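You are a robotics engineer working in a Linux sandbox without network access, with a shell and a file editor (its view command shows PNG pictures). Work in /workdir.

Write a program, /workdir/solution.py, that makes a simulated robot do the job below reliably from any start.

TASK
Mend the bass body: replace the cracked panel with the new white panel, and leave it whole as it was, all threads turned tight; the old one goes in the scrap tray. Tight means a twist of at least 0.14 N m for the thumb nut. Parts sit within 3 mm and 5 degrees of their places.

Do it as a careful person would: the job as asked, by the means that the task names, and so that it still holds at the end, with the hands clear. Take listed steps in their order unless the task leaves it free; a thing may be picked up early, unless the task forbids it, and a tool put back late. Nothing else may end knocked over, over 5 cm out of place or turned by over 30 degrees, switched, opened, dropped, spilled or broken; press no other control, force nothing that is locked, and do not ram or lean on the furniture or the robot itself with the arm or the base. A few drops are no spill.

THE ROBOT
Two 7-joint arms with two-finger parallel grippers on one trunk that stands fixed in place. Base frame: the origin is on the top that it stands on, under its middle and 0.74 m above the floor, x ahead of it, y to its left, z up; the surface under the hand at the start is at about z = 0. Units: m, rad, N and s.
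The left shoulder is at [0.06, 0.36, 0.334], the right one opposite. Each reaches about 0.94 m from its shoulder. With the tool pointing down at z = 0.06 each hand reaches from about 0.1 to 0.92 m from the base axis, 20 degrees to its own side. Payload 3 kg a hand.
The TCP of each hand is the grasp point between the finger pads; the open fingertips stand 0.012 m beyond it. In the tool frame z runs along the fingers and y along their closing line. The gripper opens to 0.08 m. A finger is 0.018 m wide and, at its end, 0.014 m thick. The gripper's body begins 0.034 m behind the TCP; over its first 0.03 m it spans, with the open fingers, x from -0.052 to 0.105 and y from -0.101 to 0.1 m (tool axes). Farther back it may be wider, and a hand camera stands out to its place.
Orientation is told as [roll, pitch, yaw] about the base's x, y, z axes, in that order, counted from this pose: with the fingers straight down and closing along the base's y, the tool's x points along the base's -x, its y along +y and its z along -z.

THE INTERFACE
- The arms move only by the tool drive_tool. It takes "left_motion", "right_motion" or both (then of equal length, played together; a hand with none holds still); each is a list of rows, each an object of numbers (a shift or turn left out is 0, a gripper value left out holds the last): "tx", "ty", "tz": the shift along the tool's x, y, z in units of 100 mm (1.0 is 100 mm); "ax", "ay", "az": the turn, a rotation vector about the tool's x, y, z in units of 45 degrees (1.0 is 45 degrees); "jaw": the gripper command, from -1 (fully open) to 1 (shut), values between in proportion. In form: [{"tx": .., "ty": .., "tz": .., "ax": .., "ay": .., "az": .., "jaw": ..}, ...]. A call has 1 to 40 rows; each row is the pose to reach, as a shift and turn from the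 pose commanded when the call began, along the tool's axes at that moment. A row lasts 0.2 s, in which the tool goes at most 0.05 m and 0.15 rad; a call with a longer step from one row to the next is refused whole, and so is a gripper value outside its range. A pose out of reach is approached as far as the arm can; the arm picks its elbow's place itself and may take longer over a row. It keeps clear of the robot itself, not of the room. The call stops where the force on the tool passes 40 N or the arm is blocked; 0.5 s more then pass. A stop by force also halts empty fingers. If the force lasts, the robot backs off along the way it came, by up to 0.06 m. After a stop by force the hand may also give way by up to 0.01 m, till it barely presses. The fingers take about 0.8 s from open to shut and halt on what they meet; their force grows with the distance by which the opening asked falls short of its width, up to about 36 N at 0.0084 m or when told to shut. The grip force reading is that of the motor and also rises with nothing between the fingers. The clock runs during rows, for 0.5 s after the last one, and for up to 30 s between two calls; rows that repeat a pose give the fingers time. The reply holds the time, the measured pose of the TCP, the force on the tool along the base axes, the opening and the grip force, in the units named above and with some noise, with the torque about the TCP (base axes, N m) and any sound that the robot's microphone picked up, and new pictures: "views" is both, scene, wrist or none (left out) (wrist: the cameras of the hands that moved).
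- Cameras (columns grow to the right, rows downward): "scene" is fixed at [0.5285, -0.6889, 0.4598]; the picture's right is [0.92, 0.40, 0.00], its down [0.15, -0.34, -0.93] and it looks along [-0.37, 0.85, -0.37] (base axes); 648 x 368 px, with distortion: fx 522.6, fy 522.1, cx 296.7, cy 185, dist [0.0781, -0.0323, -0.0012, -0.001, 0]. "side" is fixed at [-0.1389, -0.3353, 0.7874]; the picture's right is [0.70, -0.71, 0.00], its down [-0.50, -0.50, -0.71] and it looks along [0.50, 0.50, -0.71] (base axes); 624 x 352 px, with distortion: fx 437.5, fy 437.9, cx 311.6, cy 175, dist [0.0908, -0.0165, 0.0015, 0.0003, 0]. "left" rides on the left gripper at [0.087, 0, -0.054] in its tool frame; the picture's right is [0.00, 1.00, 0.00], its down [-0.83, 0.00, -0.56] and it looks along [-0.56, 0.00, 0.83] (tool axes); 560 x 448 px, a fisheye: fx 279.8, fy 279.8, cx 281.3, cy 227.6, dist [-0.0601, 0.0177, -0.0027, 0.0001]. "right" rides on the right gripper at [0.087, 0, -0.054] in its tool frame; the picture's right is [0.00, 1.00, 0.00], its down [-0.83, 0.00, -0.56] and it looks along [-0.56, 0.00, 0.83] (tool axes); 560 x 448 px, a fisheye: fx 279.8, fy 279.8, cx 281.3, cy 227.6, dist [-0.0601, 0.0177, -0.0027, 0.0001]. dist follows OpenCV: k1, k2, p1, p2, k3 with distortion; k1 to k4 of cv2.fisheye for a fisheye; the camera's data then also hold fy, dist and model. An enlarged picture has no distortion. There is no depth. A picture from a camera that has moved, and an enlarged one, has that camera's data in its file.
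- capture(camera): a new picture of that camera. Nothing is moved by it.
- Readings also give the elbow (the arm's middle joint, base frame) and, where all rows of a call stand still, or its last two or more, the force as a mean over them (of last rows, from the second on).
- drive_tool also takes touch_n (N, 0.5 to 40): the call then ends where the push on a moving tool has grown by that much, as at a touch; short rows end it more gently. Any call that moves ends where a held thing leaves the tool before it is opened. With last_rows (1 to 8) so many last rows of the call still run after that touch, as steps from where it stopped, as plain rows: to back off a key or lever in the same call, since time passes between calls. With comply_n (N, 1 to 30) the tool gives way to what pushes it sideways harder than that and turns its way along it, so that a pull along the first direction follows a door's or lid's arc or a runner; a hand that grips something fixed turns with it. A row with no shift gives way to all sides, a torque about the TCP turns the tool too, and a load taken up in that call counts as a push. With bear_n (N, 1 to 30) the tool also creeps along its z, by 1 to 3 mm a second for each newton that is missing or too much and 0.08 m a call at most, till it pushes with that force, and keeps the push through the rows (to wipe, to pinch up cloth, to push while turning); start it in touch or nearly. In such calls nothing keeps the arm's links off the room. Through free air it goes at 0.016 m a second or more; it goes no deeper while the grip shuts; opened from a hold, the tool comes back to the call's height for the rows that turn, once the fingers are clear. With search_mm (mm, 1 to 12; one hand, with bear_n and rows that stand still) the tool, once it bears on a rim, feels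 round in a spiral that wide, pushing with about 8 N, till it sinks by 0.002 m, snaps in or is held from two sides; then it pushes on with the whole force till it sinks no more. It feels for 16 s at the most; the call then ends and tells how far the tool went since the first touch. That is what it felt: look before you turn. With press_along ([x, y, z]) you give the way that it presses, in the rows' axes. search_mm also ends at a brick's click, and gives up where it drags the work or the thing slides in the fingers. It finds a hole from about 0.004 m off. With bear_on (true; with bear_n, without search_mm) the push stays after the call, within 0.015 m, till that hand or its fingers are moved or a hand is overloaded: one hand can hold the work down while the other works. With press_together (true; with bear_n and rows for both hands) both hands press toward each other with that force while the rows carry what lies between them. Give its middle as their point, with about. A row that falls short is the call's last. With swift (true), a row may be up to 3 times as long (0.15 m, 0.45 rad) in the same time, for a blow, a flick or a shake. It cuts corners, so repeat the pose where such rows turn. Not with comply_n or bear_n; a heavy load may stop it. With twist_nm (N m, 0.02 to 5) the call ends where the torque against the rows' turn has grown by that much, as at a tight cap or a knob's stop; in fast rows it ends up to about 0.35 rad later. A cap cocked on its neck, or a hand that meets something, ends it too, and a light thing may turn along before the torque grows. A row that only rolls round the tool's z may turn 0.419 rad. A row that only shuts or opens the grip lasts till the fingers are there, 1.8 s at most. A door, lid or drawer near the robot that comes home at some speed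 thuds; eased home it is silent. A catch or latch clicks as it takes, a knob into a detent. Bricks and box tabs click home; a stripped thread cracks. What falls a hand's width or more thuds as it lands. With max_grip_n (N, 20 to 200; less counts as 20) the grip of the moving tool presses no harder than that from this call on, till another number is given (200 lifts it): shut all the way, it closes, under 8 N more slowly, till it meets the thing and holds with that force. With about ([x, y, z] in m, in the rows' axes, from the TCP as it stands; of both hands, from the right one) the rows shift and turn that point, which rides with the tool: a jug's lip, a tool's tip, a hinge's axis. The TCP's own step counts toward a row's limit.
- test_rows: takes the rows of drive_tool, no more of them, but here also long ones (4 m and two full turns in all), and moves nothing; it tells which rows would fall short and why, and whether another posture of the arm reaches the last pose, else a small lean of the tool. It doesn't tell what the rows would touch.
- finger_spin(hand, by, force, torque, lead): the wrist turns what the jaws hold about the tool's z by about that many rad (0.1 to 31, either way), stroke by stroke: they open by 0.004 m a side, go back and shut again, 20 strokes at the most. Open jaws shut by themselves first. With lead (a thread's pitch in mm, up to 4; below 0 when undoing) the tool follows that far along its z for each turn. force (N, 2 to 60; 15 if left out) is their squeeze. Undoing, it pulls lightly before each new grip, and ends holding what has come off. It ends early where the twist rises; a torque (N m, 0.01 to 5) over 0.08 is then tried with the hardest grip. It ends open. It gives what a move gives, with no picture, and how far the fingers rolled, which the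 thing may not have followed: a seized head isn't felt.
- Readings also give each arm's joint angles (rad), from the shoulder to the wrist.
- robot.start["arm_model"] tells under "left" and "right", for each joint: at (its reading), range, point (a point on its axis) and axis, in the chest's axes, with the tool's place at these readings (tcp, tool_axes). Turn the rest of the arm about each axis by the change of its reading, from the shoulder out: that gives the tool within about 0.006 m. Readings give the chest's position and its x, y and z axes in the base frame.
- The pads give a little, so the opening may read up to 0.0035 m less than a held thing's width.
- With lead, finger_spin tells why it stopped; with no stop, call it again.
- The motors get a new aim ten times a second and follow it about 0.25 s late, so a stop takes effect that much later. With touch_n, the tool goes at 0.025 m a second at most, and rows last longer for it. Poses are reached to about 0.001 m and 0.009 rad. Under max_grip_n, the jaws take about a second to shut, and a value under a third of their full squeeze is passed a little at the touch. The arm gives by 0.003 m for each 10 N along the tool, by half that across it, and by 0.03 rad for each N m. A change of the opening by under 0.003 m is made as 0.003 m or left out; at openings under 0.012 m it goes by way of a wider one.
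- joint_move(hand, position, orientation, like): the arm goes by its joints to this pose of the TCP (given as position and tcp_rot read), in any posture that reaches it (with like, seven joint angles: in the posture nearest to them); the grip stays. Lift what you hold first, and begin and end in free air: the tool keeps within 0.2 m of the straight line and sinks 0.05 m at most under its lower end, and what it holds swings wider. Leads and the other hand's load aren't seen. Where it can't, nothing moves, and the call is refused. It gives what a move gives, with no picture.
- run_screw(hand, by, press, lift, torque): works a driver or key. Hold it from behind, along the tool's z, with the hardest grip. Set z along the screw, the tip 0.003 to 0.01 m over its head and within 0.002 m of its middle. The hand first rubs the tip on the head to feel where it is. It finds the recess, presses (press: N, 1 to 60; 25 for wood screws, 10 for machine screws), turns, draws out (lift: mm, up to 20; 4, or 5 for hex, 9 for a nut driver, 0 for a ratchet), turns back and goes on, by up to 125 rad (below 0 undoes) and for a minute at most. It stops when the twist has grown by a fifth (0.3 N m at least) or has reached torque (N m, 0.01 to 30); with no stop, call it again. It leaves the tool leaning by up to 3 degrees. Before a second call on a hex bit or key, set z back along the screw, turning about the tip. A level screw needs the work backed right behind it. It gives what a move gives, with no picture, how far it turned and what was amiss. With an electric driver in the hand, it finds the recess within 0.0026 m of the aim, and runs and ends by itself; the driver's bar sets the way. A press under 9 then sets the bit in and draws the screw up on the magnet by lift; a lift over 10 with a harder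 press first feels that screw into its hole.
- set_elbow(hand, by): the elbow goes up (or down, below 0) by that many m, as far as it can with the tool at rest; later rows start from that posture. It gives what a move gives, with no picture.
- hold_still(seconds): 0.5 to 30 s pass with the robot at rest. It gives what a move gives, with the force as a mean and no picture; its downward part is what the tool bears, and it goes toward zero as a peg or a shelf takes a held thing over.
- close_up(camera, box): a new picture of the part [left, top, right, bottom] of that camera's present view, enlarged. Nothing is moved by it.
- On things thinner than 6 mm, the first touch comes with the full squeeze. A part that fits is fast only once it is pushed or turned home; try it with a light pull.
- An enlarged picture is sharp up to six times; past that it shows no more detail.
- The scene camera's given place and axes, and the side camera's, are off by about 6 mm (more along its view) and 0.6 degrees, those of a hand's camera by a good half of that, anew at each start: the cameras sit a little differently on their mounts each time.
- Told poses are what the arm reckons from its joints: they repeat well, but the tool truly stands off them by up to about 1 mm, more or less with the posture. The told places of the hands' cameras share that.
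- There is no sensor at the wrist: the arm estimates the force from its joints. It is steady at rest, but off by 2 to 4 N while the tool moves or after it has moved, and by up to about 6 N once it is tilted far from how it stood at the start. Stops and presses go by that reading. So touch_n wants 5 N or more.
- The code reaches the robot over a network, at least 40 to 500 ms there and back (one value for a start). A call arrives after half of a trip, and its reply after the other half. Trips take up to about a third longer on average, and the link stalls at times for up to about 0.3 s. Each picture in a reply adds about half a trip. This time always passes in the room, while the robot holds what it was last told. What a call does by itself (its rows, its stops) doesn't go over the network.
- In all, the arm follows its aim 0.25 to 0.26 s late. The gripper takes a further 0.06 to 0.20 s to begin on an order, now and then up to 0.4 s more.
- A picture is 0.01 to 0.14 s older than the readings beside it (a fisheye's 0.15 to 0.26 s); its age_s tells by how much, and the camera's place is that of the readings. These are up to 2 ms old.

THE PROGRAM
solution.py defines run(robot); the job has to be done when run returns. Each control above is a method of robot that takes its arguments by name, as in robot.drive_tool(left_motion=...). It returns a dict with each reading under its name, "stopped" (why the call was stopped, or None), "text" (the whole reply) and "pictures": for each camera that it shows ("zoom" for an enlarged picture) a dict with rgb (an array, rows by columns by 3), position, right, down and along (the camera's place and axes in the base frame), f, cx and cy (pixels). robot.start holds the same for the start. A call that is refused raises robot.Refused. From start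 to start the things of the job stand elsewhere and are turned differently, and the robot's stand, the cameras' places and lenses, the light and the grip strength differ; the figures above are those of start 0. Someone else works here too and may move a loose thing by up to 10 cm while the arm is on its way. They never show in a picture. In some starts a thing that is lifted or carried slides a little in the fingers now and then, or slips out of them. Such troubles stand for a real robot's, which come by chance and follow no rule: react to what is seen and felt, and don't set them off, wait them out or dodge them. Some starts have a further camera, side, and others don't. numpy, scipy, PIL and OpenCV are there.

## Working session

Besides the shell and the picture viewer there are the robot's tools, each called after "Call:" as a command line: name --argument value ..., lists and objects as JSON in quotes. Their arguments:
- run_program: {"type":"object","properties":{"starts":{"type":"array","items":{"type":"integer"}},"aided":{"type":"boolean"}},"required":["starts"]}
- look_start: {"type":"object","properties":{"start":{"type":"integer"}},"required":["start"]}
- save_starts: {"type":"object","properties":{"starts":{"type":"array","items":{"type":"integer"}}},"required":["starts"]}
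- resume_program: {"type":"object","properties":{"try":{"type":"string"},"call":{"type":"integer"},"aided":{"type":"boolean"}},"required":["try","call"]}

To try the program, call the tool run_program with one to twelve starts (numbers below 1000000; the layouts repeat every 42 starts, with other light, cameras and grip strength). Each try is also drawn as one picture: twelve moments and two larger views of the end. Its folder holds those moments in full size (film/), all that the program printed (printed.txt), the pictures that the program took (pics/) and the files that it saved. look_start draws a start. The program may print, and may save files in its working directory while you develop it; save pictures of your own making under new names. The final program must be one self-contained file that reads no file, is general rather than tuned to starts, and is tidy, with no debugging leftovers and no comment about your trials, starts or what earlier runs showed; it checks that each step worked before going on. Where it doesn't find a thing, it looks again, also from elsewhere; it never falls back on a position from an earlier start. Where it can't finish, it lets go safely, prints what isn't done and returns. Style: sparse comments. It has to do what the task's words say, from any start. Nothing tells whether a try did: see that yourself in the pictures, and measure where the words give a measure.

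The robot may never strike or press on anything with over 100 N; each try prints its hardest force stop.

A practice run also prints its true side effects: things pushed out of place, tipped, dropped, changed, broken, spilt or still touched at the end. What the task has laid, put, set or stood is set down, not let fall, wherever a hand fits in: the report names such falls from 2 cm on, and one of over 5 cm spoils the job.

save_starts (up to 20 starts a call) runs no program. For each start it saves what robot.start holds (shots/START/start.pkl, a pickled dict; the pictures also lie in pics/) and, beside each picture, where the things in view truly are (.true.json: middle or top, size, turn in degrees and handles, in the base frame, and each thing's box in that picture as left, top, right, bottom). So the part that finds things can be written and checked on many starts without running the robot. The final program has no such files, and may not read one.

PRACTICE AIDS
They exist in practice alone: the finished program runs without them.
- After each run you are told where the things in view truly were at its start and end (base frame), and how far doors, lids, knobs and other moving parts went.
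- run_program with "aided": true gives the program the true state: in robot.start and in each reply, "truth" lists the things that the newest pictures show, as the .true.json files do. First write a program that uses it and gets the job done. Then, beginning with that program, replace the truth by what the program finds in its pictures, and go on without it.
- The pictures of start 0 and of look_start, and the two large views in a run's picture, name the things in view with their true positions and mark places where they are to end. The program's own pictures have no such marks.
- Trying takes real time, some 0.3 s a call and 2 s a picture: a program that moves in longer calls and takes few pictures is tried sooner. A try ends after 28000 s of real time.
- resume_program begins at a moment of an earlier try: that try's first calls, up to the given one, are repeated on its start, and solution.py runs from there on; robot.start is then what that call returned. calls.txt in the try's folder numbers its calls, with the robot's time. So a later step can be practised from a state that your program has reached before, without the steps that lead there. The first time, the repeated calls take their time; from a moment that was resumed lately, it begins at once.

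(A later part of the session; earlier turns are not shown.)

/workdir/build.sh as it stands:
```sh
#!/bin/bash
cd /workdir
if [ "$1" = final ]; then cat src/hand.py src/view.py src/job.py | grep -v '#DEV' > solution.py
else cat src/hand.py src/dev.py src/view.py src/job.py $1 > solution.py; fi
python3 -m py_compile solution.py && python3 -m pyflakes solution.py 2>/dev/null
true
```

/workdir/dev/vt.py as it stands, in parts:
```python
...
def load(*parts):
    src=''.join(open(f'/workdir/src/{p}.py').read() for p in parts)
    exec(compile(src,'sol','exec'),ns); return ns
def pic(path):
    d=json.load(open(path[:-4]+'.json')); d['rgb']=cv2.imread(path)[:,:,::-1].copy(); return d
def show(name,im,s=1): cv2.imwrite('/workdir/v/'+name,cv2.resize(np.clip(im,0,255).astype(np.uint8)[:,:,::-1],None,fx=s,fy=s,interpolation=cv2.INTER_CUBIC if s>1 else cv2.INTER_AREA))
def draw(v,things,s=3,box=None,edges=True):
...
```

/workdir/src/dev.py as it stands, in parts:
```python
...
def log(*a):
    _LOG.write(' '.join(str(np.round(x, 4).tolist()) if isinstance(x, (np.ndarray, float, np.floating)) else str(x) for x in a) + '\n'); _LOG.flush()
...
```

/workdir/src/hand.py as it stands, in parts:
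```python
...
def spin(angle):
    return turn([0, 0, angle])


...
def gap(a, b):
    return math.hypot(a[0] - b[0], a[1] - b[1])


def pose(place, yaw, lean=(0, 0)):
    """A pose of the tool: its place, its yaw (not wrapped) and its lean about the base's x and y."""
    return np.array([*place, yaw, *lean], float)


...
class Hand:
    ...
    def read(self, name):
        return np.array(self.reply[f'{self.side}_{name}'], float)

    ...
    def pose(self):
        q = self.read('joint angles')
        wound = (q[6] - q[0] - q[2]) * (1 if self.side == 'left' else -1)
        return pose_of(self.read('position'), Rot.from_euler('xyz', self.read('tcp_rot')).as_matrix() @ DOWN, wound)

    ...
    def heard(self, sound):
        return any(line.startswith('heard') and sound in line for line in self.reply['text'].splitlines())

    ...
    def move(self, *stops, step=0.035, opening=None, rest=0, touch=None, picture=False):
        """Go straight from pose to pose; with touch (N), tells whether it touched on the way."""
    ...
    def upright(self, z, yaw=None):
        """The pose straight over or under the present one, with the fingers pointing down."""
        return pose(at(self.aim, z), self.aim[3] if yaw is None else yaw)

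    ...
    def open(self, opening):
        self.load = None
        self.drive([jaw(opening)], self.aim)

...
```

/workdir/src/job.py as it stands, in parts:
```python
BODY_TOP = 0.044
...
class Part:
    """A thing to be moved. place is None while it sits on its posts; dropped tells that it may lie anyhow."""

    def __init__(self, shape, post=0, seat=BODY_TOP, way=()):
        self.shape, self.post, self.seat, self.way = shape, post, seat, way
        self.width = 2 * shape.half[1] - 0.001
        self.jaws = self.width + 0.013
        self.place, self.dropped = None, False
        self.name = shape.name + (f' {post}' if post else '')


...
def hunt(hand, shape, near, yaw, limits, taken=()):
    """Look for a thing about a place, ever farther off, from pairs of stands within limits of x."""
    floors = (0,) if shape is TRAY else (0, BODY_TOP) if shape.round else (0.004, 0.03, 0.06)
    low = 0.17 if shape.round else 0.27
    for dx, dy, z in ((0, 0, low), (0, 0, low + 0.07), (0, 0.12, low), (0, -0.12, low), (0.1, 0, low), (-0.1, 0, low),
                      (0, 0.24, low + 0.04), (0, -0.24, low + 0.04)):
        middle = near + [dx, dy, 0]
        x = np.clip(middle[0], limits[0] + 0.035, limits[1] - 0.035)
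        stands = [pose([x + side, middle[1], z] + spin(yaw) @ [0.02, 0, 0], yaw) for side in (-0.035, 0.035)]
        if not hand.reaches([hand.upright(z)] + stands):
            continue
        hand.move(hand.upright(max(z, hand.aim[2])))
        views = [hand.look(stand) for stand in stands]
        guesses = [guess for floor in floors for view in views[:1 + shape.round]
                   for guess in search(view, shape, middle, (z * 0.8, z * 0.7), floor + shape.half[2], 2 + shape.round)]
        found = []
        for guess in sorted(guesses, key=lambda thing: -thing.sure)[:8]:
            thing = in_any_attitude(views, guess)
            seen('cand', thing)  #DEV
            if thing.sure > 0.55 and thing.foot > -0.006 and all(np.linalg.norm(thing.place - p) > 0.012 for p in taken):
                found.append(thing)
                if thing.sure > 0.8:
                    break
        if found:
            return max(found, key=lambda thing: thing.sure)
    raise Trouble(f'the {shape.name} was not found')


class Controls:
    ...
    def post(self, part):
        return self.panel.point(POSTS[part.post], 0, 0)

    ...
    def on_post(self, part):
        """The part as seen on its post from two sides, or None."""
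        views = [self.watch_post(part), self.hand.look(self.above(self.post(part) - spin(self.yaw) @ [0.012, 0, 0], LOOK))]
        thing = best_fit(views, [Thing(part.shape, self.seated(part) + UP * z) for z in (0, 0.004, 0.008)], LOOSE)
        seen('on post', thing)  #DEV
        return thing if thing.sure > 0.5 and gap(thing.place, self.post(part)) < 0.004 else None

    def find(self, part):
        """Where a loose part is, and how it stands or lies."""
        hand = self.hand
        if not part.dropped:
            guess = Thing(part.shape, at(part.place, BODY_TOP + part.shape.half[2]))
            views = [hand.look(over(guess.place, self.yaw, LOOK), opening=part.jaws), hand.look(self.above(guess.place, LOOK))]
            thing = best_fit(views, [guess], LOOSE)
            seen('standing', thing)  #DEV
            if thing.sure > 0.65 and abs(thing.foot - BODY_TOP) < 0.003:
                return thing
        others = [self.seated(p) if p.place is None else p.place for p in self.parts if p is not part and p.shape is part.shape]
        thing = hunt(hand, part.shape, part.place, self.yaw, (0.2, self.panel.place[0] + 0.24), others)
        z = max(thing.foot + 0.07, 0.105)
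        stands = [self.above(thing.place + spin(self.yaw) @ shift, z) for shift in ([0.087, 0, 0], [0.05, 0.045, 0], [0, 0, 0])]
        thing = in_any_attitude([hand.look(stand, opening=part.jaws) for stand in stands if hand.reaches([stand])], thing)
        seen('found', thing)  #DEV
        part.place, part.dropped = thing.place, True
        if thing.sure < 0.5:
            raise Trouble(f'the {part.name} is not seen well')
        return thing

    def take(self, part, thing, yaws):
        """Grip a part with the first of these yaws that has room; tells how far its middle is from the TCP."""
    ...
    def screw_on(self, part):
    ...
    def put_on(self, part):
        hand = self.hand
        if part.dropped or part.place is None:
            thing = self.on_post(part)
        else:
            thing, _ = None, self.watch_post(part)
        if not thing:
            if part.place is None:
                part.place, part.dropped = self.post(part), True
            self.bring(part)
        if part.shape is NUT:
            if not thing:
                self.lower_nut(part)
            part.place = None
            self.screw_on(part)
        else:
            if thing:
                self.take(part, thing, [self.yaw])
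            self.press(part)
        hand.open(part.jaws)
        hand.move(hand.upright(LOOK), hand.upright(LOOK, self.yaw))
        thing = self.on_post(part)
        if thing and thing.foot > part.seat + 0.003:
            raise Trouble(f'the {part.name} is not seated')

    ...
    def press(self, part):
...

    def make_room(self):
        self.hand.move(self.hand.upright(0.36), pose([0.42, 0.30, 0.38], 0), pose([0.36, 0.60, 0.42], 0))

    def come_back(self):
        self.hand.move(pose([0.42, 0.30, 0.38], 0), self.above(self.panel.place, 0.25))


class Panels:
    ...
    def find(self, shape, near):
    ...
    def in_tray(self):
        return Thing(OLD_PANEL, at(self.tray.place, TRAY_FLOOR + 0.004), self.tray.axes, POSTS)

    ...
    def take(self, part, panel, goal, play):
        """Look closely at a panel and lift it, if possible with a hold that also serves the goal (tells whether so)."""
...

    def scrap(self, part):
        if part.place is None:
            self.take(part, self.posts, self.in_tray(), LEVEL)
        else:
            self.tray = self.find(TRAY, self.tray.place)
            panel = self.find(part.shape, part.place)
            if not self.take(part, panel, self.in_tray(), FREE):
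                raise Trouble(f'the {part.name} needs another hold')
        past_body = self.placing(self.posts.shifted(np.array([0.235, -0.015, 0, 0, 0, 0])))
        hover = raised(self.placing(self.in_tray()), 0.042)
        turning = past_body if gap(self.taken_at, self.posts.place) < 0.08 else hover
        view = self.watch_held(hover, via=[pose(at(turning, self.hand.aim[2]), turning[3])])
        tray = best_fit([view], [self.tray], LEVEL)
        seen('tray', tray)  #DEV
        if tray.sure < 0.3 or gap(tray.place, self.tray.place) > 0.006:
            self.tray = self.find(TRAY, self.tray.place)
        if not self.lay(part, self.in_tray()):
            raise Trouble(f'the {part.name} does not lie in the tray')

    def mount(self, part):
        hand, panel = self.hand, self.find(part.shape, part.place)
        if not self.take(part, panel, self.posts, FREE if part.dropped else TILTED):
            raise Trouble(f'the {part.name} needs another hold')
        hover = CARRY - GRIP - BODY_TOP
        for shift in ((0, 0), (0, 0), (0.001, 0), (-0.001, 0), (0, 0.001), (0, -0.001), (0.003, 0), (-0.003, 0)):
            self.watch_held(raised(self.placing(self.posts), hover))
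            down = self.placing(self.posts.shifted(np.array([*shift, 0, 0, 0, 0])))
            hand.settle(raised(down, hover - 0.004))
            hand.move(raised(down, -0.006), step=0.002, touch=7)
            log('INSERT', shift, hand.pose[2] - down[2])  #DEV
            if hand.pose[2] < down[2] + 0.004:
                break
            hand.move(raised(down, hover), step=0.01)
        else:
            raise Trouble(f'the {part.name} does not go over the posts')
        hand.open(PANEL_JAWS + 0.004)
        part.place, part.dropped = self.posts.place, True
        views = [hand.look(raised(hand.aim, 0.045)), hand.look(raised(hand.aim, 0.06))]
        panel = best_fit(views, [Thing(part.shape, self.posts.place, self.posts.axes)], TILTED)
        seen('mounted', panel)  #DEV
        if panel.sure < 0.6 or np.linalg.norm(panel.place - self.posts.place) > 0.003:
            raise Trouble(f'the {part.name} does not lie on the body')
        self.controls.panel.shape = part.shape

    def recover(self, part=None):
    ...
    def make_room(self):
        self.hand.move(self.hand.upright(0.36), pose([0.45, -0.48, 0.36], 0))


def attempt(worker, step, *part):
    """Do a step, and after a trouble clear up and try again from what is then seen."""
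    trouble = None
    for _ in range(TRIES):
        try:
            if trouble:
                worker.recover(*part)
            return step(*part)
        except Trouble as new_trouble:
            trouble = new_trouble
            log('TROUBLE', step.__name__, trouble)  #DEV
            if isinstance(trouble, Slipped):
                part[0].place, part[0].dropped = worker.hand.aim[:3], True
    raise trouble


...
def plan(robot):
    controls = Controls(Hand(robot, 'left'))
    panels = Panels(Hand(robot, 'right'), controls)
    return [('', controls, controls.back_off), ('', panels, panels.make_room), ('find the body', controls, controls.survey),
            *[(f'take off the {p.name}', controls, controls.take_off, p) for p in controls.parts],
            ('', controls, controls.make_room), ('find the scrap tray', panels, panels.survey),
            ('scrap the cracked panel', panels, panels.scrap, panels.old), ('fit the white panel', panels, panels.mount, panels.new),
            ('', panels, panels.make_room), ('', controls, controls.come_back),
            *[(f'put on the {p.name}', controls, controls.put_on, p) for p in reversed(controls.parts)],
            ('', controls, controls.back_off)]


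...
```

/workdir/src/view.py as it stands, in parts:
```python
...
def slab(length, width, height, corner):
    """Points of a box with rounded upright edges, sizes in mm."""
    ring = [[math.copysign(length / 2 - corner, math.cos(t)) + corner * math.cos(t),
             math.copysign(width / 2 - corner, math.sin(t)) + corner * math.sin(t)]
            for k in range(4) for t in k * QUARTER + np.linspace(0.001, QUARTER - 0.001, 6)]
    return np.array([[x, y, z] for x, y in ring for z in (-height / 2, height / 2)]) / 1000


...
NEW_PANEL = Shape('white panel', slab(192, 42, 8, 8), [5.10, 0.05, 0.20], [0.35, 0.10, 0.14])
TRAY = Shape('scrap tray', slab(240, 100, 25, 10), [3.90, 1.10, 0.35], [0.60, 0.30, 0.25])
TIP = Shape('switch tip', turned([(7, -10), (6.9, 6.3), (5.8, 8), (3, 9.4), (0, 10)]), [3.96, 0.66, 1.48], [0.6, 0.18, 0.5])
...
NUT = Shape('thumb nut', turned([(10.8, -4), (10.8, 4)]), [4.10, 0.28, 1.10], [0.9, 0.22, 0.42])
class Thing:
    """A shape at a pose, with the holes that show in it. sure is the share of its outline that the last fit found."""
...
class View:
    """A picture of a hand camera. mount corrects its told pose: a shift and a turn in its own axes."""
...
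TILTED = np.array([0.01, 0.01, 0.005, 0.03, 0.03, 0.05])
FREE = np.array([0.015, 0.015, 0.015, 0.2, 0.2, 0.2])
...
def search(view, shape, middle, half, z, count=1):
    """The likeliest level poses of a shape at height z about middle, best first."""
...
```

```bash
cd /workdir && python3 - <<'EOF'
import re
def sub(path, a, b):
    s=open(path).read(); assert s.count(a)==1, (s.count(a), a); open(path,'w').write(s.replace(a,b))
J='src/job.py'
sub('src/view.py','slab(240, 100, 25, 10)','slab(237, 98, 25, 10)')
sub(J,"""        self.place, self.dropped = None, False
""","""        self.place, self.dropped, self.fell = None, False, False
""")
sub(J,"""    floors = (0,) if shape is TRAY else (0, BODY_TOP) if shape.round else (0.004, 0.03, 0.06)
    low = 0.17 if shape.round else 0.27
""","""    floors, count = ((0,), 1) if shape is TRAY else ((0, BODY_TOP), 3) if shape.round else ((0.004, 0.03, 0.06), 2)
    low = 0.17 if shape.round else 0.27
""")
sub(J,"floor + shape.half[2], 2 + shape.round)]","floor + shape.half[2], count)]")
sub(J,"return thing if thing.sure > 0.5 and gap(thing.place, self.post(part)) < 0.004 else None","return thing if thing.sure > 0.4 and gap(thing.place, self.post(part)) < 0.004 else None")
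sub(J,"""        hand = self.hand
        thing = self.on_post(part)
        if thing:
            part.place = None
""","""        hand = self.hand
        thing = self.on_post(part)
        if thing or (part.place is None and part.shape is NUT):
            part.place = None
""")
sub(J,"""            self.screw_on(part)
        else:
            if thing:
                self.take(part, thing, [self.yaw])
            self.press(part)
""","""            self.screw_on(part)
        else:
            if thing:
                self.take(part, thing, [self.yaw])
            self.press(part)
        fast = part.shape is NUT or hand.heard('snap')
""")
sub(J,"""        if thing and thing.foot > part.seat + 0.003:
""","""        if thing.foot > part.seat + 0.004 if thing else not fast:
""")
sub(J,"""    def make_room(self):
        self.hand.move(self.hand.upright(0.36), pose([0.42, 0.30, 0.38], 0), pose([0.36, 0.60, 0.42], 0))
""","""    def make_room(self):
        self.hand.move(self.hand.upright(0.2), pose([0.42, 0.30, 0.38], 0), pose([0.36, 0.60, 0.42], 0))

    def stand_clear(self):
        self.hand.move(self.hand.upright(0.2))
""")
sub(J,"""            ('', controls, controls.back_off)]
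""","""            ('', controls, controls.stand_clear)]
""")
sub(J,"""            panel = self.find(part.shape, part.place)
            if not self.take(part, panel, self.in_tray(), FREE):
""","""            panel = self.find(part.shape, part.place)
            if self.may_stay(part, panel, self.in_tray(), (0.03, 0.03, 0.006)):
                return
            if not self.take(part, panel, self.in_tray(), FREE):
""")
sub(J,"""    def scrap(self, part):
""","""    def may_stay(self, part, panel, goal, margins):
        \"\"\"Whether a panel lies at its goal; one that fell there is first set down anew.\"\"\"
        fell, part.fell = part.fell, False
        return not fell and np.all(np.abs((panel.place - goal.place) @ goal.axes) < margins)

    def scrap(self, part):
""")
sub(J,"""        if not self.take(part, panel, self.posts, FREE if part.dropped else TILTED):
""","""        if panel.tilt < 0.03 and self.may_stay(part, panel, self.posts, (0.003, 0.003, 0.004)):
            return
        if not self.take(part, panel, self.posts, FREE if part.dropped else TILTED):
""")
sub(J,"""        self.controls.panel.shape = part.shape
""","")
sub(J,"""    def come_back(self):
""","""    def come_back(self):
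        self.panel.shape = NEW_PANEL
""")
sub(J,"part[0].place, part[0].dropped = worker.hand.aim[:3], True","part[0].place, part[0].dropped, part[0].fell = worker.hand.aim[:3], True, True")
sub(J,'''"""A thing to be moved. place is None while it sits on its posts; dropped tells that it may lie anyhow."""''','''"""A thing to be moved. place is None while it sits on its posts; dropped tells that it may lie anyhow."""''')
EOF
./build.sh; cat > dev/sum.sh <<'EOF'
#!/bin/bash
# usage: sum.sh runprefix
for d in runs/$1_start*; do echo "== $d $(tail -1 $d/printed.txt | cut -c1-150)"; grep -n "TROUBLE\|Traceback" $d/log.txt | cut -c1-100 | tr '\n' ';'; grep -c "INSERT" $d/log.txt; grep -o "heard: [a-z ,]*" $d/log.txt | sort | uniq -c | tr -s ' \n' ' '; echo; done
EOF
chmod +x dev/sum.sh
```

```text
(no output)
```

Call:
run_program --starts '[46,47,48,49,50,51,52,53,54,55,56,57]' --aided true

```text
start 46: the program ran to its end; ended at 953 s after 398 calls; force stops 0; side effects: none; picture: runs/031_start46/film.png
truly, at the start (base frame, m): white panel middle [0.27, 0.226, 0.012], turned -97.0 degrees; thumb nut middle [0.304, 0.009, 0.056], turned -90.0 degrees; dome knob middle [0.304, 0.009, 0.071], turned -90.0 degrees; thumb nut middle [0.304, -0.039, 0.056], turned -90.0 degrees; dome knob middle [0.304, -0.039, 0.071], turned -90.0 degrees; thumb nut middle [0.304, -0.087, 0.056], turned -90.0 degrees; dome knob middle [0.304, -0.087, 0.071], turned -90.0 degrees; switch tip middle [0.304, -0.135, 0.067], turned -90.0 degrees; cracked panel middle [0.304, -0.063, 0.048], turned -90.0 degrees; scrap tray top [0.431, 0.233, 0.004], turned -92.0 degrees; leaflet middle [0.627, 0.31, 0.133], turned -90.0 degrees; scrap tray middle [0.431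, 0.233, 0.013], turned -92.0 degrees; bass body middle [0.399, -0.14, 0.038], turned -90.0 degrees
truly, at the end (base frame, m): white panel middle [0.306, -0.059, 0.048], turned -90.0 degrees; thumb nut middle [0.306, 0.012, 0.056], turned 108.0 degrees; dome knob middle [0.306, 0.012, 0.071], turned -90.0 degrees; thumb nut middle [0.306, -0.036, 0.056], turned 106.0 degrees; dome knob middle [0.306, -0.036, 0.071], turned -91.0 degrees; thumb nut middle [0.305, -0.084, 0.056], turned 110.0 degrees; dome knob middle [0.305, -0.084, 0.071], turned -91.0 degrees; switch tip middle [0.304, -0.132, 0.067], turned -91.0 degrees; cracked panel middle [0.431, 0.235, 0.008], turned -92.0 degrees; scrap tray top [0.431, 0.233, 0.004], turned -92.0 degrees; bass body middle [0.399, -0.138, 0.038], turned -91.0 degrees; patch plug middle [0.341, -0.571, 0.007], turned 132.0 degrees; patch plug middle [0.299, -0.571, 0.007], turned 8.0 degrees; power plug middle [0.257, -0.578, 0.006], turned 8.0 degrees; scrap tray middle [0.431, 0.233, 0.013], turned -92.0 degrees; patch lead middle [0.32, -0.688, 0.003]
Done.

start 47: the program ran to its end; ended at 904 s after 401 calls; force stops 1, the hardest at 40 N; side effects: none; picture: runs/031_start47/film.png
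truly, at the start (base frame, m): white panel middle [0.273, 0.175, 0.012], turned -90.0 degrees; thumb nut middle [0.304, -0.041, 0.056], turned -90.0 degrees; dome knob middle [0.304, -0.041, 0.071], turned -90.0 degrees; thumb nut middle [0.304, -0.089, 0.056], turned -90.0 degrees; dome knob middle [0.304, -0.089, 0.071], turned -90.0 degrees; thumb nut middle [0.304, -0.137, 0.056], turned -90.0 degrees; dome knob middle [0.304, -0.137, 0.071], turned -90.0 degrees; switch tip middle [0.304, -0.185, 0.067], turned -90.0 degrees; cracked panel middle [0.304, -0.113, 0.048], turned -90.0 degrees; scrap tray top [0.392, 0.223, 0.004], turned -103.0 degrees; leaflet middle [0.602, 0.27, 0.133], turned -91.0 degrees; scrap tray middle [0.392, 0.223, 0.013], turned -103.0 degrees; bass body middle [0.399, -0.19, 0.038], turned -90.0 degrees
truly, at the end (base frame, m): white panel middle [0.306, -0.111, 0.048], turned -91.0 degrees; thumb nut middle [0.306, -0.039, 0.056], turned 107.0 degrees; dome knob middle [0.306, -0.039, 0.071], turned -91.0 degrees; thumb nut middle [0.306, -0.087, 0.056], turned 107.0 degrees; dome knob middle [0.306, -0.087, 0.071], turned -89.0 degrees; thumb nut middle [0.305, -0.135, 0.056], turned 106.0 degrees; dome knob middle [0.305, -0.135, 0.071], turned -91.0 degrees; switch tip middle [0.305, -0.183, 0.067], turned -91.0 degrees; cracked panel middle [0.394, 0.223, 0.008], turned -102.0 degrees; scrap tray top [0.392, 0.223, 0.004], turned -103.0 degrees; bass body middle [0.4, -0.189, 0.038], turned -91.0 degrees; patch plug middle [0.341, -0.621, 0.007], turned 132.0 degrees; patch plug middle [0.299, -0.621, 0.007], turned 8.0 degrees; power plug middle [0.257, -0.628, 0.006], turned 8.0 degrees; scrap tray middle [0.392, 0.223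, 0.013], turned -103.0 degrees; power plug middle [0.215, -0.628, 0.006], turned 98.0 degrees
Done.

start 48: the program ran to its end; ended at 1068 s after 398 calls; force stops 0; side effects: none; picture: runs/031_start48/film.png
truly, at the start (base frame, m): white panel middle [0.273, 0.275, 0.012], turned -90.0 degrees; thumb nut middle [0.304, 0.059, 0.056], turned -90.0 degrees; dome knob middle [0.304, 0.059, 0.071], turned -90.0 degrees; thumb nut middle [0.304, 0.011, 0.056], turned -90.0 degrees; dome knob middle [0.304, 0.011, 0.071], turned -90.0 degrees; thumb nut middle [0.304, -0.037, 0.056], turned -90.0 degrees; dome knob middle [0.304, -0.037, 0.071], turned -90.0 degrees; switch tip middle [0.304, -0.085, 0.067], turned -90.0 degrees; cracked panel middle [0.304, -0.013, 0.048], turned -90.0 degrees; scrap tray top [0.395, 0.333, 0.004], turned -74.0 degrees; leaflet middle [0.627, 0.36, 0.133], turned -90.0 degrees; scrap tray middle [0.395, 0.333, 0.013], turned -74.0 degrees; bass body middle [0.399, -0.09, 0.038], turned -90.0 degrees
truly, at the end (base frame, m): white panel middle [0.301, -0.011, 0.048], turned -90.0 degrees; thumb nut middle [0.302, 0.061, 0.056], turned 89.0 degrees; dome knob middle [0.302, 0.061, 0.071], turned -89.0 degrees; thumb nut middle [0.302, 0.013, 0.056], turned 116.0 degrees; dome knob middle [0.302, 0.013, 0.071], turned -90.0 degrees; thumb nut middle [0.302, -0.035, 0.056], turned 111.0 degrees; dome knob middle [0.302, -0.035, 0.071], turned -90.0 degrees; switch tip middle [0.302, -0.083, 0.066], turned -90.0 degrees; cracked panel middle [0.397, 0.332, 0.008], turned -74.0 degrees; scrap tray top [0.395, 0.333, 0.004], turned -74.0 degrees; bass body middle [0.397, -0.088, 0.038], turned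 -90.0 degrees; patch plug middle [0.341, -0.521, 0.007], turned 132.0 degrees; patch plug middle [0.299, -0.521, 0.007], turned 8.0 degrees; power plug middle [0.257, -0.528, 0.006], turned 8.0 degrees; patch lead middle [0.32, -0.638, 0.003]; power plug middle [0.215, -0.528, 0.006], turned 98.0 degrees
Done.

start 49: the program ran to its end; ended at 1003 s after 398 calls; force stops 0; side effects: none; picture: runs/031_start49/film.png
truly, at the start (base frame, m): white panel middle [0.273, 0.127, 0.012], turned -91.0 degrees; thumb nut middle [0.304, -0.091, 0.056], turned -90.0 degrees; dome knob middle [0.304, -0.091, 0.071], turned -90.0 degrees; thumb nut middle [0.304, -0.139, 0.056], turned -90.0 degrees; dome knob middle [0.304, -0.139, 0.071], turned -90.0 degrees; thumb nut middle [0.304, -0.187, 0.056], turned -90.0 degrees; dome knob middle [0.304, -0.187, 0.071], turned -90.0 degrees; switch tip middle [0.304, -0.235, 0.067], turned -90.0 degrees; cracked panel middle [0.304, -0.163, 0.048], turned -90.0 degrees; scrap tray top [0.393, 0.18, 0.004], turned -105.0 degrees; leaflet middle [0.612, 0.211, 0.133], turned -89.0 degrees; bass body middle [0.399, -0.24, 0.038], turned -90.0 degrees; scrap tray middle [0.393, 0.18, 0.013], turned -105.0 degrees; patch plug middle [0.341, -0.671, 0.007], turned 132.0 degrees
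truly, at the end (base frame, m): white panel middle [0.305, -0.161, 0.048], turned -90.0 degrees; thumb nut middle [0.305, -0.089, 0.056], turned 111.0 degrees; dome knob middle [0.305, -0.089, 0.071], turned -91.0 degrees; thumb nut middle [0.305, -0.137, 0.056], turned 116.0 degrees; dome knob middle [0.305, -0.137, 0.071], turned -91.0 degrees; thumb nut middle [0.305, -0.185, 0.056], turned 109.0 degrees; dome knob middle [0.305, -0.185, 0.071], turned -90.0 degrees; switch tip middle [0.304, -0.233, 0.066], turned -91.0 degrees; cracked panel middle [0.396, 0.177, 0.008], turned -104.0 degrees; scrap tray top [0.393, 0.18, 0.004], turned -105.0 degrees; bass body middle [0.399, -0.239, 0.038], turned -90.0 degrees; patch plug middle [0.341, -0.671, 0.007], turned 132.0 degrees; patch plug middle [0.299, -0.671, 0.007], turned 8.0 degrees; power plug middle [0.257, -0.678, 0.006], turned 8.0 degrees
Done.

start 50: the program ran to its end; ended at 1094 s after 408 calls; force stops 1, the hardest at 40 N; side effects: none; picture: runs/031_start50/film.png
truly, at the start (base frame, m): white panel middle [0.223, 0.175, 0.012], turned -90.0 degrees; thumb nut middle [0.254, -0.041, 0.056], turned -90.0 degrees; dome knob middle [0.254, -0.041, 0.071], turned -90.0 degrees; thumb nut middle [0.254, -0.089, 0.056], turned -90.0 degrees; dome knob middle [0.254, -0.089, 0.071], turned -90.0 degrees; thumb nut middle [0.254, -0.137, 0.056], turned -90.0 degrees; dome knob middle [0.254, -0.137, 0.071], turned -90.0 degrees; switch tip middle [0.254, -0.185, 0.067], turned -90.0 degrees; cracked panel middle [0.254, -0.113, 0.048], turned -90.0 degrees; scrap tray top [0.365, 0.216, 0.004], turned -108.0 degrees; leaflet middle [0.577, 0.26, 0.133], turned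 -90.0 degrees; scrap tray middle [0.365, 0.216, 0.013], turned -108.0 degrees; bass body middle [0.349, -0.19, 0.038], turned -90.0 degrees
truly, at the end (base frame, m): white panel middle [0.255, -0.111, 0.048], turned -90.0 degrees; thumb nut middle [0.255, -0.039, 0.056], turned 106.0 degrees; dome knob middle [0.255, -0.039, 0.071], turned -91.0 degrees; thumb nut middle [0.255, -0.087, 0.056], turned 105.0 degrees; dome knob middle [0.255, -0.087, 0.071], turned -91.0 degrees; thumb nut middle [0.255, -0.135, 0.056], turned 105.0 degrees; dome knob middle [0.255, -0.135, 0.071], turned -90.0 degrees; switch tip middle [0.254, -0.183, 0.067], turned -91.0 degrees; cracked panel middle [0.367, 0.218, 0.008], turned -108.0 degrees; scrap tray top [0.365, 0.216, 0.004], turned -108.0 degrees; bass body middle [0.349, -0.188, 0.038], turned -90.0 degrees; patch plug middle [0.291, -0.621, 0.007], turned 132.0 degrees; patch plug middle [0.249, -0.621, 0.007], turned 8.0 degrees; scrap tray middle [0.365, 0.216, 0.013], turned -108.0 degrees
Done.

start 51: the program ran to its end; ended at 960 s after 401 calls; force stops 0; side effects: none; picture: runs/031_start51/film.png
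truly, at the start (base frame, m): white panel middle [0.223, 0.125, 0.012], turned -90.0 degrees; thumb nut middle [0.254, -0.091, 0.056], turned -90.0 degrees; dome knob middle [0.254, -0.091, 0.071], turned -90.0 degrees; thumb nut middle [0.254, -0.139, 0.056], turned -90.0 degrees; dome knob middle [0.254, -0.139, 0.071], turned -90.0 degrees; thumb nut middle [0.254, -0.187, 0.056], turned -90.0 degrees; dome knob middle [0.254, -0.187, 0.071], turned -90.0 degrees; switch tip middle [0.254, -0.235, 0.067], turned -90.0 degrees; cracked panel middle [0.254, -0.163, 0.048], turned -90.0 degrees; scrap tray top [0.364, 0.162, 0.004], turned -84.0 degrees; leaflet middle [0.565, 0.209, 0.133], turned -88.0 degrees; bass body middle [0.349, -0.24, 0.038], turned -90.0 degrees; scrap tray middle [0.364, 0.162, 0.013], turned -84.0 degrees; patch plug middle [0.291, -0.671, 0.007], turned 132.0 degrees
truly, at the end (base frame, m): white panel middle [0.255, -0.162, 0.048], turned -90.0 degrees; thumb nut middle [0.255, -0.09, 0.056], turned 108.0 degrees; dome knob middle [0.255, -0.09, 0.071], turned -90.0 degrees; thumb nut middle [0.254, -0.138, 0.056], turned 107.0 degrees; dome knob middle [0.254, -0.138, 0.071], turned -90.0 degrees; thumb nut middle [0.254, -0.186, 0.056], turned 107.0 degrees; dome knob middle [0.254, -0.186, 0.071], turned -90.0 degrees; switch tip middle [0.254, -0.234, 0.067], turned -90.0 degrees; cracked panel middle [0.365, 0.161, 0.008], turned -84.0 degrees; scrap tray top [0.364, 0.162, 0.004], turned -84.0 degrees; bass body middle [0.349, -0.239, 0.038], turned -90.0 degrees; patch plug middle [0.291, -0.671, 0.007], turned 132.0 degrees; scrap tray middle [0.364, 0.162, 0.013], turned -84.0 degrees
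Done.

start 52: the program ran to its end; ended at 1076 s after 406 calls; force stops 0; side effects: none; picture: runs/031_start52/film.png
truly, at the start (base frame, m): white panel middle [0.223, 0.125, 0.012], turned -90.0 degrees; thumb nut middle [0.254, -0.091, 0.056], turned -90.0 degrees; dome knob middle [0.254, -0.091, 0.071], turned -90.0 degrees; thumb nut middle [0.254, -0.139, 0.056], turned -90.0 degrees; dome knob middle [0.254, -0.139, 0.071], turned -90.0 degrees; thumb nut middle [0.254, -0.187, 0.056], turned -90.0 degrees; dome knob middle [0.254, -0.187, 0.071], turned -90.0 degrees; switch tip middle [0.254, -0.235, 0.067], turned -90.0 degrees; cracked panel middle [0.254, -0.163, 0.048], turned -90.0 degrees; scrap tray top [0.357, 0.147, 0.004], turned -87.0 degrees; leaflet middle [0.583, 0.209, 0.133], turned -89.0 degrees; bass body middle [0.349, -0.24, 0.038], turned -90.0 degrees; scrap tray middle [0.357, 0.147, 0.013], turned -87.0 degrees
truly, at the end (base frame, m): white panel middle [0.255, -0.159, 0.048], turned -91.0 degrees; thumb nut middle [0.256, -0.087, 0.056], turned 99.0 degrees; dome knob middle [0.256, -0.087, 0.071], turned -91.0 degrees; thumb nut middle [0.256, -0.135, 0.056], turned 102.0 degrees; dome knob middle [0.256, -0.135, 0.071], turned -91.0 degrees; thumb nut middle [0.255, -0.183, 0.056], turned 103.0 degrees; dome knob middle [0.255, -0.183, 0.071], turned -91.0 degrees; switch tip middle [0.254, -0.231, 0.066], turned -91.0 degrees; cracked panel middle [0.359, 0.145, 0.008], turned -87.0 degrees; scrap tray top [0.357, 0.147, 0.004], turned -87.0 degrees; bass body middle [0.349, -0.237, 0.038], turned -91.0 degrees; scrap tray middle [0.357, 0.147, 0.013], turned -87.0 degrees; patch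 plug middle [0.291, -0.671, 0.007], turned 132.0 degrees
Done.

start 53: the program ran to its end; ended at 996 s after 404 calls; force stops 0; side effects: none; picture: runs/031_start53/film.png
truly, at the start (base frame, m): white panel middle [0.223, 0.275, 0.012], turned -90.0 degrees; thumb nut middle [0.254, 0.059, 0.056], turned -90.0 degrees; dome knob middle [0.254, 0.059, 0.071], turned -90.0 degrees; thumb nut middle [0.254, 0.011, 0.056], turned -90.0 degrees; dome knob middle [0.254, 0.011, 0.071], turned -90.0 degrees; thumb nut middle [0.254, -0.037, 0.056], turned -90.0 degrees; dome knob middle [0.254, -0.037, 0.071], turned -90.0 degrees; switch tip middle [0.254, -0.085, 0.067], turned -90.0 degrees; cracked panel middle [0.254, -0.013, 0.048], turned -90.0 degrees; scrap tray top [0.314, 0.284, 0.004], turned -89.0 degrees; leaflet middle [0.561, 0.361, 0.133], turned -90.0 degrees; bass body middle [0.349, -0.09, 0.038], turned -90.0 degrees; scrap tray middle [0.314, 0.284, 0.013], turned -89.0 degrees
truly, at the end (base frame, m): white panel middle [0.254, -0.012, 0.048], turned -90.0 degrees; thumb nut middle [0.254, 0.06, 0.056], turned 109.0 degrees; dome knob middle [0.254, 0.06, 0.071], turned -90.0 degrees; thumb nut middle [0.254, 0.012, 0.056], turned 106.0 degrees; dome knob middle [0.254, 0.012, 0.071], turned -90.0 degrees; thumb nut middle [0.254, -0.036, 0.056], turned 101.0 degrees; dome knob middle [0.254, -0.036, 0.071], turned -90.0 degrees; switch tip middle [0.254, -0.084, 0.067], turned -91.0 degrees; cracked panel middle [0.314, 0.284, 0.008], turned -89.0 degrees; scrap tray top [0.314, 0.284, 0.004], turned -89.0 degrees; bass body middle [0.349, -0.089, 0.038], turned -90.0 degrees; patch plug middle [0.291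, -0.521, 0.007], turned 132.0 degrees; patch plug middle [0.249, -0.521, 0.007], turned 8.0 degrees; scrap tray middle [0.314, 0.284, 0.013], turned -89.0 degrees; patch lead middle [0.27, -0.638, 0.003]; power plug middle [0.207, -0.528, 0.006], turned 8.0 degrees
Done.

start 54: the program ran to its end; ended at 1092 s after 512 calls; force stops 0; side effects: none; picture: runs/031_start54/film.png
truly, at the start (base frame, m): white panel middle [0.223, 0.175, 0.012], turned -90.0 degrees; thumb nut middle [0.254, -0.041, 0.056], turned -90.0 degrees; dome knob middle [0.254, -0.041, 0.071], turned -90.0 degrees; thumb nut middle [0.254, -0.089, 0.056], turned -90.0 degrees; dome knob middle [0.254, -0.089, 0.071], turned -90.0 degrees; thumb nut middle [0.254, -0.137, 0.056], turned -90.0 degrees; dome knob middle [0.254, -0.137, 0.071], turned -90.0 degrees; switch tip middle [0.254, -0.185, 0.067], turned -90.0 degrees; cracked panel middle [0.254, -0.113, 0.048], turned -90.0 degrees; scrap tray top [0.331, 0.189, 0.004], turned -83.0 degrees; leaflet middle [0.559, 0.267, 0.133], turned -92.0 degrees; bass body middle [0.349, -0.19, 0.038], turned -90.0 degrees; scrap tray middle [0.331, 0.189, 0.013], turned -83.0 degrees
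truly, at the end (base frame, m): white panel middle [0.253, -0.109, 0.048], turned -91.0 degrees; thumb nut middle [0.255, -0.037, 0.056], turned 108.0 degrees; dome knob middle [0.255, -0.037, 0.071], turned -91.0 degrees; thumb nut middle [0.254, -0.085, 0.056], turned 98.0 degrees; dome knob middle [0.254, -0.085, 0.071], turned -90.0 degrees; thumb nut middle [0.254, -0.133, 0.056], turned 106.0 degrees; dome knob middle [0.254, -0.133, 0.071], turned -91.0 degrees; switch tip middle [0.253, -0.181, 0.067], turned -91.0 degrees; cracked panel middle [0.332, 0.189, 0.008], turned -82.0 degrees; scrap tray top [0.331, 0.189, 0.004], turned -83.0 degrees; bass body middle [0.348, -0.187, 0.038], turned -91.0 degrees; scrap tray middle [0.331, 0.189, 0.013], turned -83.0 degrees; patch plug middle [0.291, -0.621, 0.007], turned 132.0 degrees; patch plug middle [0.249, -0.621, 0.007], turned 8.0 degrees
Done.

start 55: the program ran to its end; ended at 1118 s after 461 calls; force stops 0; side effects: none; picture: runs/031_start55/film.png
truly, at the start (base frame, m): white panel middle [0.173, 0.175, 0.012], turned -90.0 degrees; thumb nut middle [0.204, -0.041, 0.056], turned -90.0 degrees; dome knob middle [0.204, -0.041, 0.071], turned -90.0 degrees; thumb nut middle [0.204, -0.089, 0.056], turned -90.0 degrees; dome knob middle [0.204, -0.089, 0.071], turned -90.0 degrees; thumb nut middle [0.204, -0.137, 0.056], turned -90.0 degrees; dome knob middle [0.204, -0.137, 0.071], turned -90.0 degrees; switch tip middle [0.204, -0.185, 0.067], turned -90.0 degrees; cracked panel middle [0.204, -0.113, 0.048], turned -90.0 degrees; scrap tray top [0.285, 0.228, 0.004], turned -91.0 degrees; leaflet middle [0.501, 0.266, 0.133], turned -87.0 degrees; scrap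 tray middle [0.285, 0.228, 0.013], turned -91.0 degrees; bass body middle [0.299, -0.19, 0.038], turned -90.0 degrees
truly, at the end (base frame, m): white panel middle [0.205, -0.11, 0.048], turned -91.0 degrees; thumb nut middle [0.205, -0.038, 0.056], turned 105.0 degrees; dome knob middle [0.205, -0.038, 0.071], turned -91.0 degrees; thumb nut middle [0.205, -0.086, 0.056], turned 105.0 degrees; dome knob middle [0.205, -0.086, 0.071], turned -91.0 degrees; thumb nut middle [0.204, -0.134, 0.056], turned 104.0 degrees; dome knob middle [0.204, -0.134, 0.071], turned -91.0 degrees; switch tip middle [0.204, -0.182, 0.067], turned -90.0 degrees; cracked panel middle [0.287, 0.228, 0.008], turned -91.0 degrees; scrap tray top [0.285, 0.228, 0.004], turned -91.0 degrees; bass body middle [0.299, -0.188, 0.038], turned -91.0 degrees; patch plug middle [0.241, -0.621, 0.007], turned 132.0 degrees
Done.

start 56: the program ran to its end; ended at 907 s after 402 calls; force stops 0; side effects: none; picture: runs/031_start56/film.png
truly, at the start (base frame, m): white panel middle [0.273, 0.125, 0.012], turned -90.0 degrees; thumb nut middle [0.304, -0.091, 0.056], turned -90.0 degrees; dome knob middle [0.304, -0.091, 0.071], turned -90.0 degrees; thumb nut middle [0.304, -0.139, 0.056], turned -90.0 degrees; dome knob middle [0.304, -0.139, 0.071], turned -90.0 degrees; thumb nut middle [0.304, -0.187, 0.056], turned -90.0 degrees; dome knob middle [0.304, -0.187, 0.071], turned -90.0 degrees; switch tip middle [0.304, -0.235, 0.067], turned -90.0 degrees; cracked panel middle [0.304, -0.163, 0.048], turned -90.0 degrees; scrap tray top [0.406, 0.146, 0.004], turned -104.0 degrees; leaflet middle [0.623, 0.208, 0.133], turned -93.0 degrees; bass body middle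 [0.399, -0.24, 0.038], turned -90.0 degrees; scrap tray middle [0.406, 0.146, 0.013], turned -104.0 degrees
truly, at the end (base frame, m): white panel middle [0.303, -0.16, 0.048], turned -90.0 degrees; thumb nut middle [0.304, -0.089, 0.056], turned 105.0 degrees; dome knob middle [0.304, -0.089, 0.071], turned -90.0 degrees; thumb nut middle [0.304, -0.137, 0.056], turned 105.0 degrees; dome knob middle [0.304, -0.137, 0.071], turned -90.0 degrees; thumb nut middle [0.303, -0.185, 0.056], turned 105.0 degrees; dome knob middle [0.303, -0.185, 0.071], turned -91.0 degrees; switch tip middle [0.303, -0.233, 0.067], turned -91.0 degrees; cracked panel middle [0.409, 0.146, 0.008], turned -104.0 degrees; scrap tray top [0.406, 0.146, 0.004], turned -104.0 degrees; bass body middle [0.398, -0.238, 0.038], turned -90.0 degrees; patch plug middle [0.341, -0.671, 0.007], turned 132.0 degrees; scrap tray middle [0.406, 0.146, 0.013], turned -104.0 degrees; patch plug middle [0.299, -0.671, 0.007], turned 8.0 degrees
Done.

start 57: the program ran to its end; ended at 967 s after 401 calls; force stops 0; side effects: none; picture: runs/031_start57/film.png
truly, at the start (base frame, m): white panel middle [0.223, 0.175, 0.012], turned -90.0 degrees; thumb nut middle [0.254, -0.041, 0.056], turned -90.0 degrees; dome knob middle [0.254, -0.041, 0.071], turned -90.0 degrees; thumb nut middle [0.254, -0.089, 0.056], turned -90.0 degrees; dome knob middle [0.254, -0.089, 0.071], turned -90.0 degrees; thumb nut middle [0.254, -0.137, 0.056], turned -90.0 degrees; dome knob middle [0.254, -0.137, 0.071], turned -90.0 degrees; switch tip middle [0.254, -0.185, 0.067], turned -90.0 degrees; cracked panel middle [0.254, -0.113, 0.048], turned -90.0 degrees; scrap tray top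 [0.344, 0.199, 0.004], turned -81.0 degrees; leaflet middle [0.55, 0.262, 0.133], turned -87.0 degrees; bass body middle [0.349, -0.19, 0.038], turned -90.0 degrees; scrap tray middle [0.344, 0.199, 0.013], turned -81.0 degrees
truly, at the end (base frame, m): white panel middle [0.255, -0.111, 0.048], turned -91.0 degrees; thumb nut middle [0.256, -0.038, 0.056], turned 116.0 degrees; dome knob middle [0.256, -0.038, 0.071], turned -91.0 degrees; thumb nut middle [0.256, -0.086, 0.056], turned 104.0 degrees; dome knob middle [0.256, -0.086, 0.071], turned -91.0 degrees; thumb nut middle [0.255, -0.134, 0.056], turned 113.0 degrees; dome knob middle [0.255, -0.134, 0.071], turned -91.0 degrees; switch tip middle [0.254, -0.182, 0.066], turned -91.0 degrees; cracked panel middle [0.346, 0.198, 0.008], turned -81.0 degrees; scrap tray top [0.344, 0.199, 0.004], turned -81.0 degrees; bass body middle [0.349, -0.188, 0.038], turned -91.0 degrees; patch plug middle [0.291, -0.621, 0.007], turned 132.0 degrees; scrap tray middle [0.344, 0.199, 0.013], turned -81.0 degrees; patch plug middle [0.249, -0.621, 0.007], turned 8.0 degrees
Done.
```

```bash
cd /workdir; dev/sum.sh 031; for s in 54 55; do grep -n -B2 "TROUBLE" runs/031_start$s/log.txt | sed 's/, /,/g; s/  */ /g' | cut -c1-210; done; grep -h "40 N\|passed" runs/031_start{47,50}/log.txt | cut -c1-200
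```

```text
== runs/031_start46 Done.
1
 4 heard: pop 4 heard: snap 
== runs/031_start47 Done.
1
 4 heard: pop 4 heard: snap 
== runs/031_start48 Done.
1
 4 heard: pop 4 heard: snap 
== runs/031_start49 Done.
1
 4 heard: pop 4 heard: snap 
== runs/031_start50 Done.
1
 4 heard: pop 4 heard: snap 
== runs/031_start51 Done.
1
 4 heard: pop 4 heard: snap 
== runs/031_start52 Done.
1
 4 heard: pop 4 heard: snap 
== runs/031_start53 Done.
1
 4 heard: pop 4 heard: snap 
== runs/031_start54 Done.
252:TROUBLE scrap the scrap tray was not found;315:TROUBLE scrap the scrap tray was not found;1
 4 heard: pop 4 heard: snap 
== runs/031_start55 Done.
256:TROUBLE scrap the scrap tray was not found;1
 4 heard: pop 4 heard: snap 
== runs/031_start56 Done.
1
 4 heard: pop 4 heard: snap 
== runs/031_start57 Done.
1
 4 heard: pop 4 heard: snap 
250- #218 t456.8 r [0.3004,-0.0304,0.3095] [1.569,0.0,0.0] F [-0.8,-1.9,1.1] Mz 0.06 op 0.041 33.0 wrist HELD cracked panel [1,-1,10] y-90 t0
251- #219 t458.2 r [0.3702,-0.031,0.31] [1.571,0.002,0.002] F [-1.4,0.7,-0.1] Mz 0.02 op 0.041 33.8 wrist HELD cracked panel [0,-1,10] y-90 t0
252:TROUBLE scrap the scrap tray was not found
--
313- #271 t538.1 r [0.2996,-0.0319,0.31] [1.571,0.0,0.0] F [-0.5,-0.5,1.0] Mz -0.05 op 0.041 34.8 wrist HELD cracked panel [0,0,11] y-90 t0
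314- #272 t539.8 r [0.3701,-0.0319,0.3098] [1.571,0.0,0.0] F [-0.3,0.1,0.2] Mz 0.05 op 0.041 35.0 wrist HELD cracked panel [0,-1,11] y-90 t0
315:TROUBLE scrap the scrap tray was not found
254- #222 t502.4 r [0.2996,0.0074,0.3094] [1.569,-0.002,0.002] F [0.2,-0.2,-0.8] Mz 0.02 op 0.0415 38.7 wrist HELD cracked panel [24,0,10] y-90 t0
255- #223 t504.2 r [0.3709,0.0072,0.3092] [1.569,-0.002,0.0] F [0.0,-0.3,-1.0] Mz -0.01 op 0.0415 38.2 wrist HELD cracked panel [24,0,12] y-90 t3
256:TROUBLE scrap the scrap tray was not found
  #310 t709.1 l [0.3055, -0.1362, 0.0752] [-1.581, -0.0, -0.002] F [0.8, 1.1, 0.5] Mz 0.1 op 0.0204 34.3 6 stopped in row 12 (left hand): the force on the tool passed its limit at 40 N (the reading  H
  #269 t667.2 l [0.2544, -0.088, 0.0739] [-1.582, 0.001, -0.0] F [0.0, 0.5, 0.8] Mz 0.05 op 0.0201 40.3 6 stopped in row 12 (left hand): the force on the tool passed its limit at 40 N (the reading  HE
```

```bash
cd /workdir && grep -h "SEE tray" runs/031_start*/log.txt | sed 's/, /,/g' | cut -c1-150; sed -n '/SEE tray/,/TROUBLE/p' runs/031_start54/log.txt | grep SEE | head -12 | sed 's/, /,/g'| cut -c1-150; cat > dev/tr3.py <<'EOF'
import sys,os; sys.path.insert(0,'dev')
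from vt import *
S=load('hand','view'); globals().update(S)
ims=[]
for s in (54,55):
    L=open(f'runs/031_start{s}/log.txt').read()
    m=np.array(eval(re.findall(r'MOUNT (\[.*?\])',L)[1]))/1000
    x=re.search(r'SEE found scrap tray (\[.*?\]) yaw ([-\d.]+)',L)
    fs=sorted(glob.glob(f'runs/031_start{s}/pics/*_right.png'))
    t=Thing(TRAY,eval(x.group(1)),spin(math.radians(float(x.group(2)))))
    ims.append(np.hstack([draw(View(pic(f),m,True),[t],1) for f in (fs[5],fs[9],fs[10])]))
show('m.png',np.vstack(ims))
EOF
python3 dev/tr3.py
```

```text
SEE tray scrap tray [0.4306,0.234,0.0125] yaw 87.8 tilt 0 sure 0.77 sw 0.26 err [-0.4,1.0,-0.5] true yaw -92.0 tilt 0
SEE tray scrap tray [0.3921,0.2228,0.0125] yaw 77.5 tilt 0 sure 0.7 sw -0.5 err [0.1,-0.2,-0.5] true yaw -103.0 tilt 0
SEE tray scrap tray [0.3957,0.33,0.0125] yaw 105.4 tilt 0 sure 0.82 sw -0.03 err [0.7,-3.0,-0.5] true yaw -74.0 tilt 0
SEE tray scrap tray [0.3926,0.1773,0.0125] yaw 76.1 tilt 0 sure 0.66 sw -0.39 err [-0.4,-2.7,-0.5] true yaw -105.0 tilt 0
SEE tray scrap tray [0.3644,0.2156,0.0125] yaw 72.6 tilt 0 sure 0.79 sw 0.17 err [-0.6,-0.4,-0.5] true yaw -108.0 tilt 0
SEE tray scrap tray [0.3649,0.1593,0.0125] yaw 96.2 tilt 0 sure 0.8 sw 0.15 err [0.9,-2.7,-0.5] true yaw -84.0 tilt 0
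SEE tray scrap tray [0.3572,0.1441,0.0125] yaw 93.0 tilt 0 sure 0.8 sw 0.23 err [0.2,-2.9,-0.5] true yaw -87.0 tilt 0
SEE tray scrap tray [0.3132,0.2813,0.0125] yaw 92.0 tilt 0 sure 0.64 sw 0.21 err [-0.8,-2.7,-0.5] true yaw -89.0 tilt 0
SEE tray scrap tray [0.3314,0.1817,0.0125] yaw 97.6 tilt 0 sure 0.83 sw -0.19 err [0.4,-7.3,-0.5] true yaw -83.0 tilt 0
SEE tray scrap tray [0.3316,0.1808,0.0125] yaw 97.6 tilt 0 sure 0.8 sw -0.25 err [0.6,-8.2,-0.5] true yaw -83.0 tilt 0
SEE tray scrap tray [0.3314,0.1836,0.0125] yaw 97.6 tilt 0 sure 0.87 sw 0.03 err [0.4,-5.4,-0.5] true yaw -83.0 tilt 0
SEE tray scrap tray [0.2853,0.2366,0.0125] yaw 89.4 tilt 0 sure 0.81 sw 0.12 err [0.3,8.6,-0.5] true yaw -91.0 tilt 0
SEE tray scrap tray [0.285,0.2273,0.0125] yaw 89.4 tilt 0 sure 0.79 sw 0.99 err [0.0,-0.7,-0.5] true yaw -91.0 tilt 0
SEE tray scrap tray [0.4063,0.1459,0.0125] yaw 76.2 tilt 0 sure 0.61 sw -0.22 err [0.3,-0.1,-0.5] true yaw -104.0 tilt 0
SEE tray scrap tray [0.3444,0.1968,0.0125] yaw 99.1 tilt 0 sure 0.78 sw -0.15 err [0.4,-2.2,-0.5] true yaw -81.0 tilt 0
SEE tray scrap tray [0.3314,0.1817,0.0125] yaw 97.6 tilt 0 sure 0.83 sw -0.19 err [0.4,-7.3,-0.5] true yaw -83.0 tilt 0
SEE tray scrap tray [0.3316,0.1808,0.0125] yaw 97.6 tilt 0 sure 0.8 sw -0.25 err [0.6,-8.2,-0.5] true yaw -83.0 tilt 0
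SEE tray scrap tray [0.3314,0.1836,0.0125] yaw 97.6 tilt 0 sure 0.87 sw 0.03 err [0.4,-5.4,-0.5] true yaw -83.0 tilt 0
SEE laid cracked panel [0.3305,0.1893,0.0086] yaw 97.8 tilt 0 sure 1.0 sw 0.03 err [-1.5,0.3,0.6] true yaw -82.0 tilt 0
SEE cand white panel [0.2218,0.1749,0.0112] yaw 90.3 tilt 0 sure 1.0 sw 0.14 err [-1.2,-0.1,-0.8] true yaw -90.0 tilt 0
SEE found white panel [0.2218,0.1749,0.0112] yaw 90.3 tilt 0 sure 1.0 sw 0.14 err [-1.2,-0.1,-0.8] true yaw -90.0 tilt 0
SEE take white panel [0.222,0.1749,0.0124] yaw 90.3 tilt 0 sure 1.0 sw 0.06 err [-1.0,-0.1,0.4] true yaw -90.0 tilt 0
SEE take white panel [0.2218,0.1748,0.0126] yaw 90.2 tilt 1 sure 1.0 sw 0.04 err [-1.2,-0.2,0.6] true yaw -90.0 tilt 0
SEE held white panel [0.2522,-0.1134,0.0874] yaw 89.7 tilt 0 sure 0.94 sw -0.05 err [-0.8,-0.4,0.4] true yaw -90.0 tilt 1
SEE mounted white panel [0.2536,-0.112,0.0482] yaw 89.9 tilt 0 sure 0.99 sw 0.13 err [-0.4,0.0,0.2] true yaw -90.0 tilt 0
SEE watch white panel [0.2548,-0.1112,0.048] yaw 89.8 tilt 0 sure 1.0 sw 0.3 err [0.8,0.8,0.0] true yaw -90.0 tilt 0
SEE standing thumb nut [0.3298,0.0029,0.0478] yaw 0.0 tilt 0 sure 0.96 sw 0.44 err [-0.2,0.9,-0.2] true yaw 125.0 tilt 0
```

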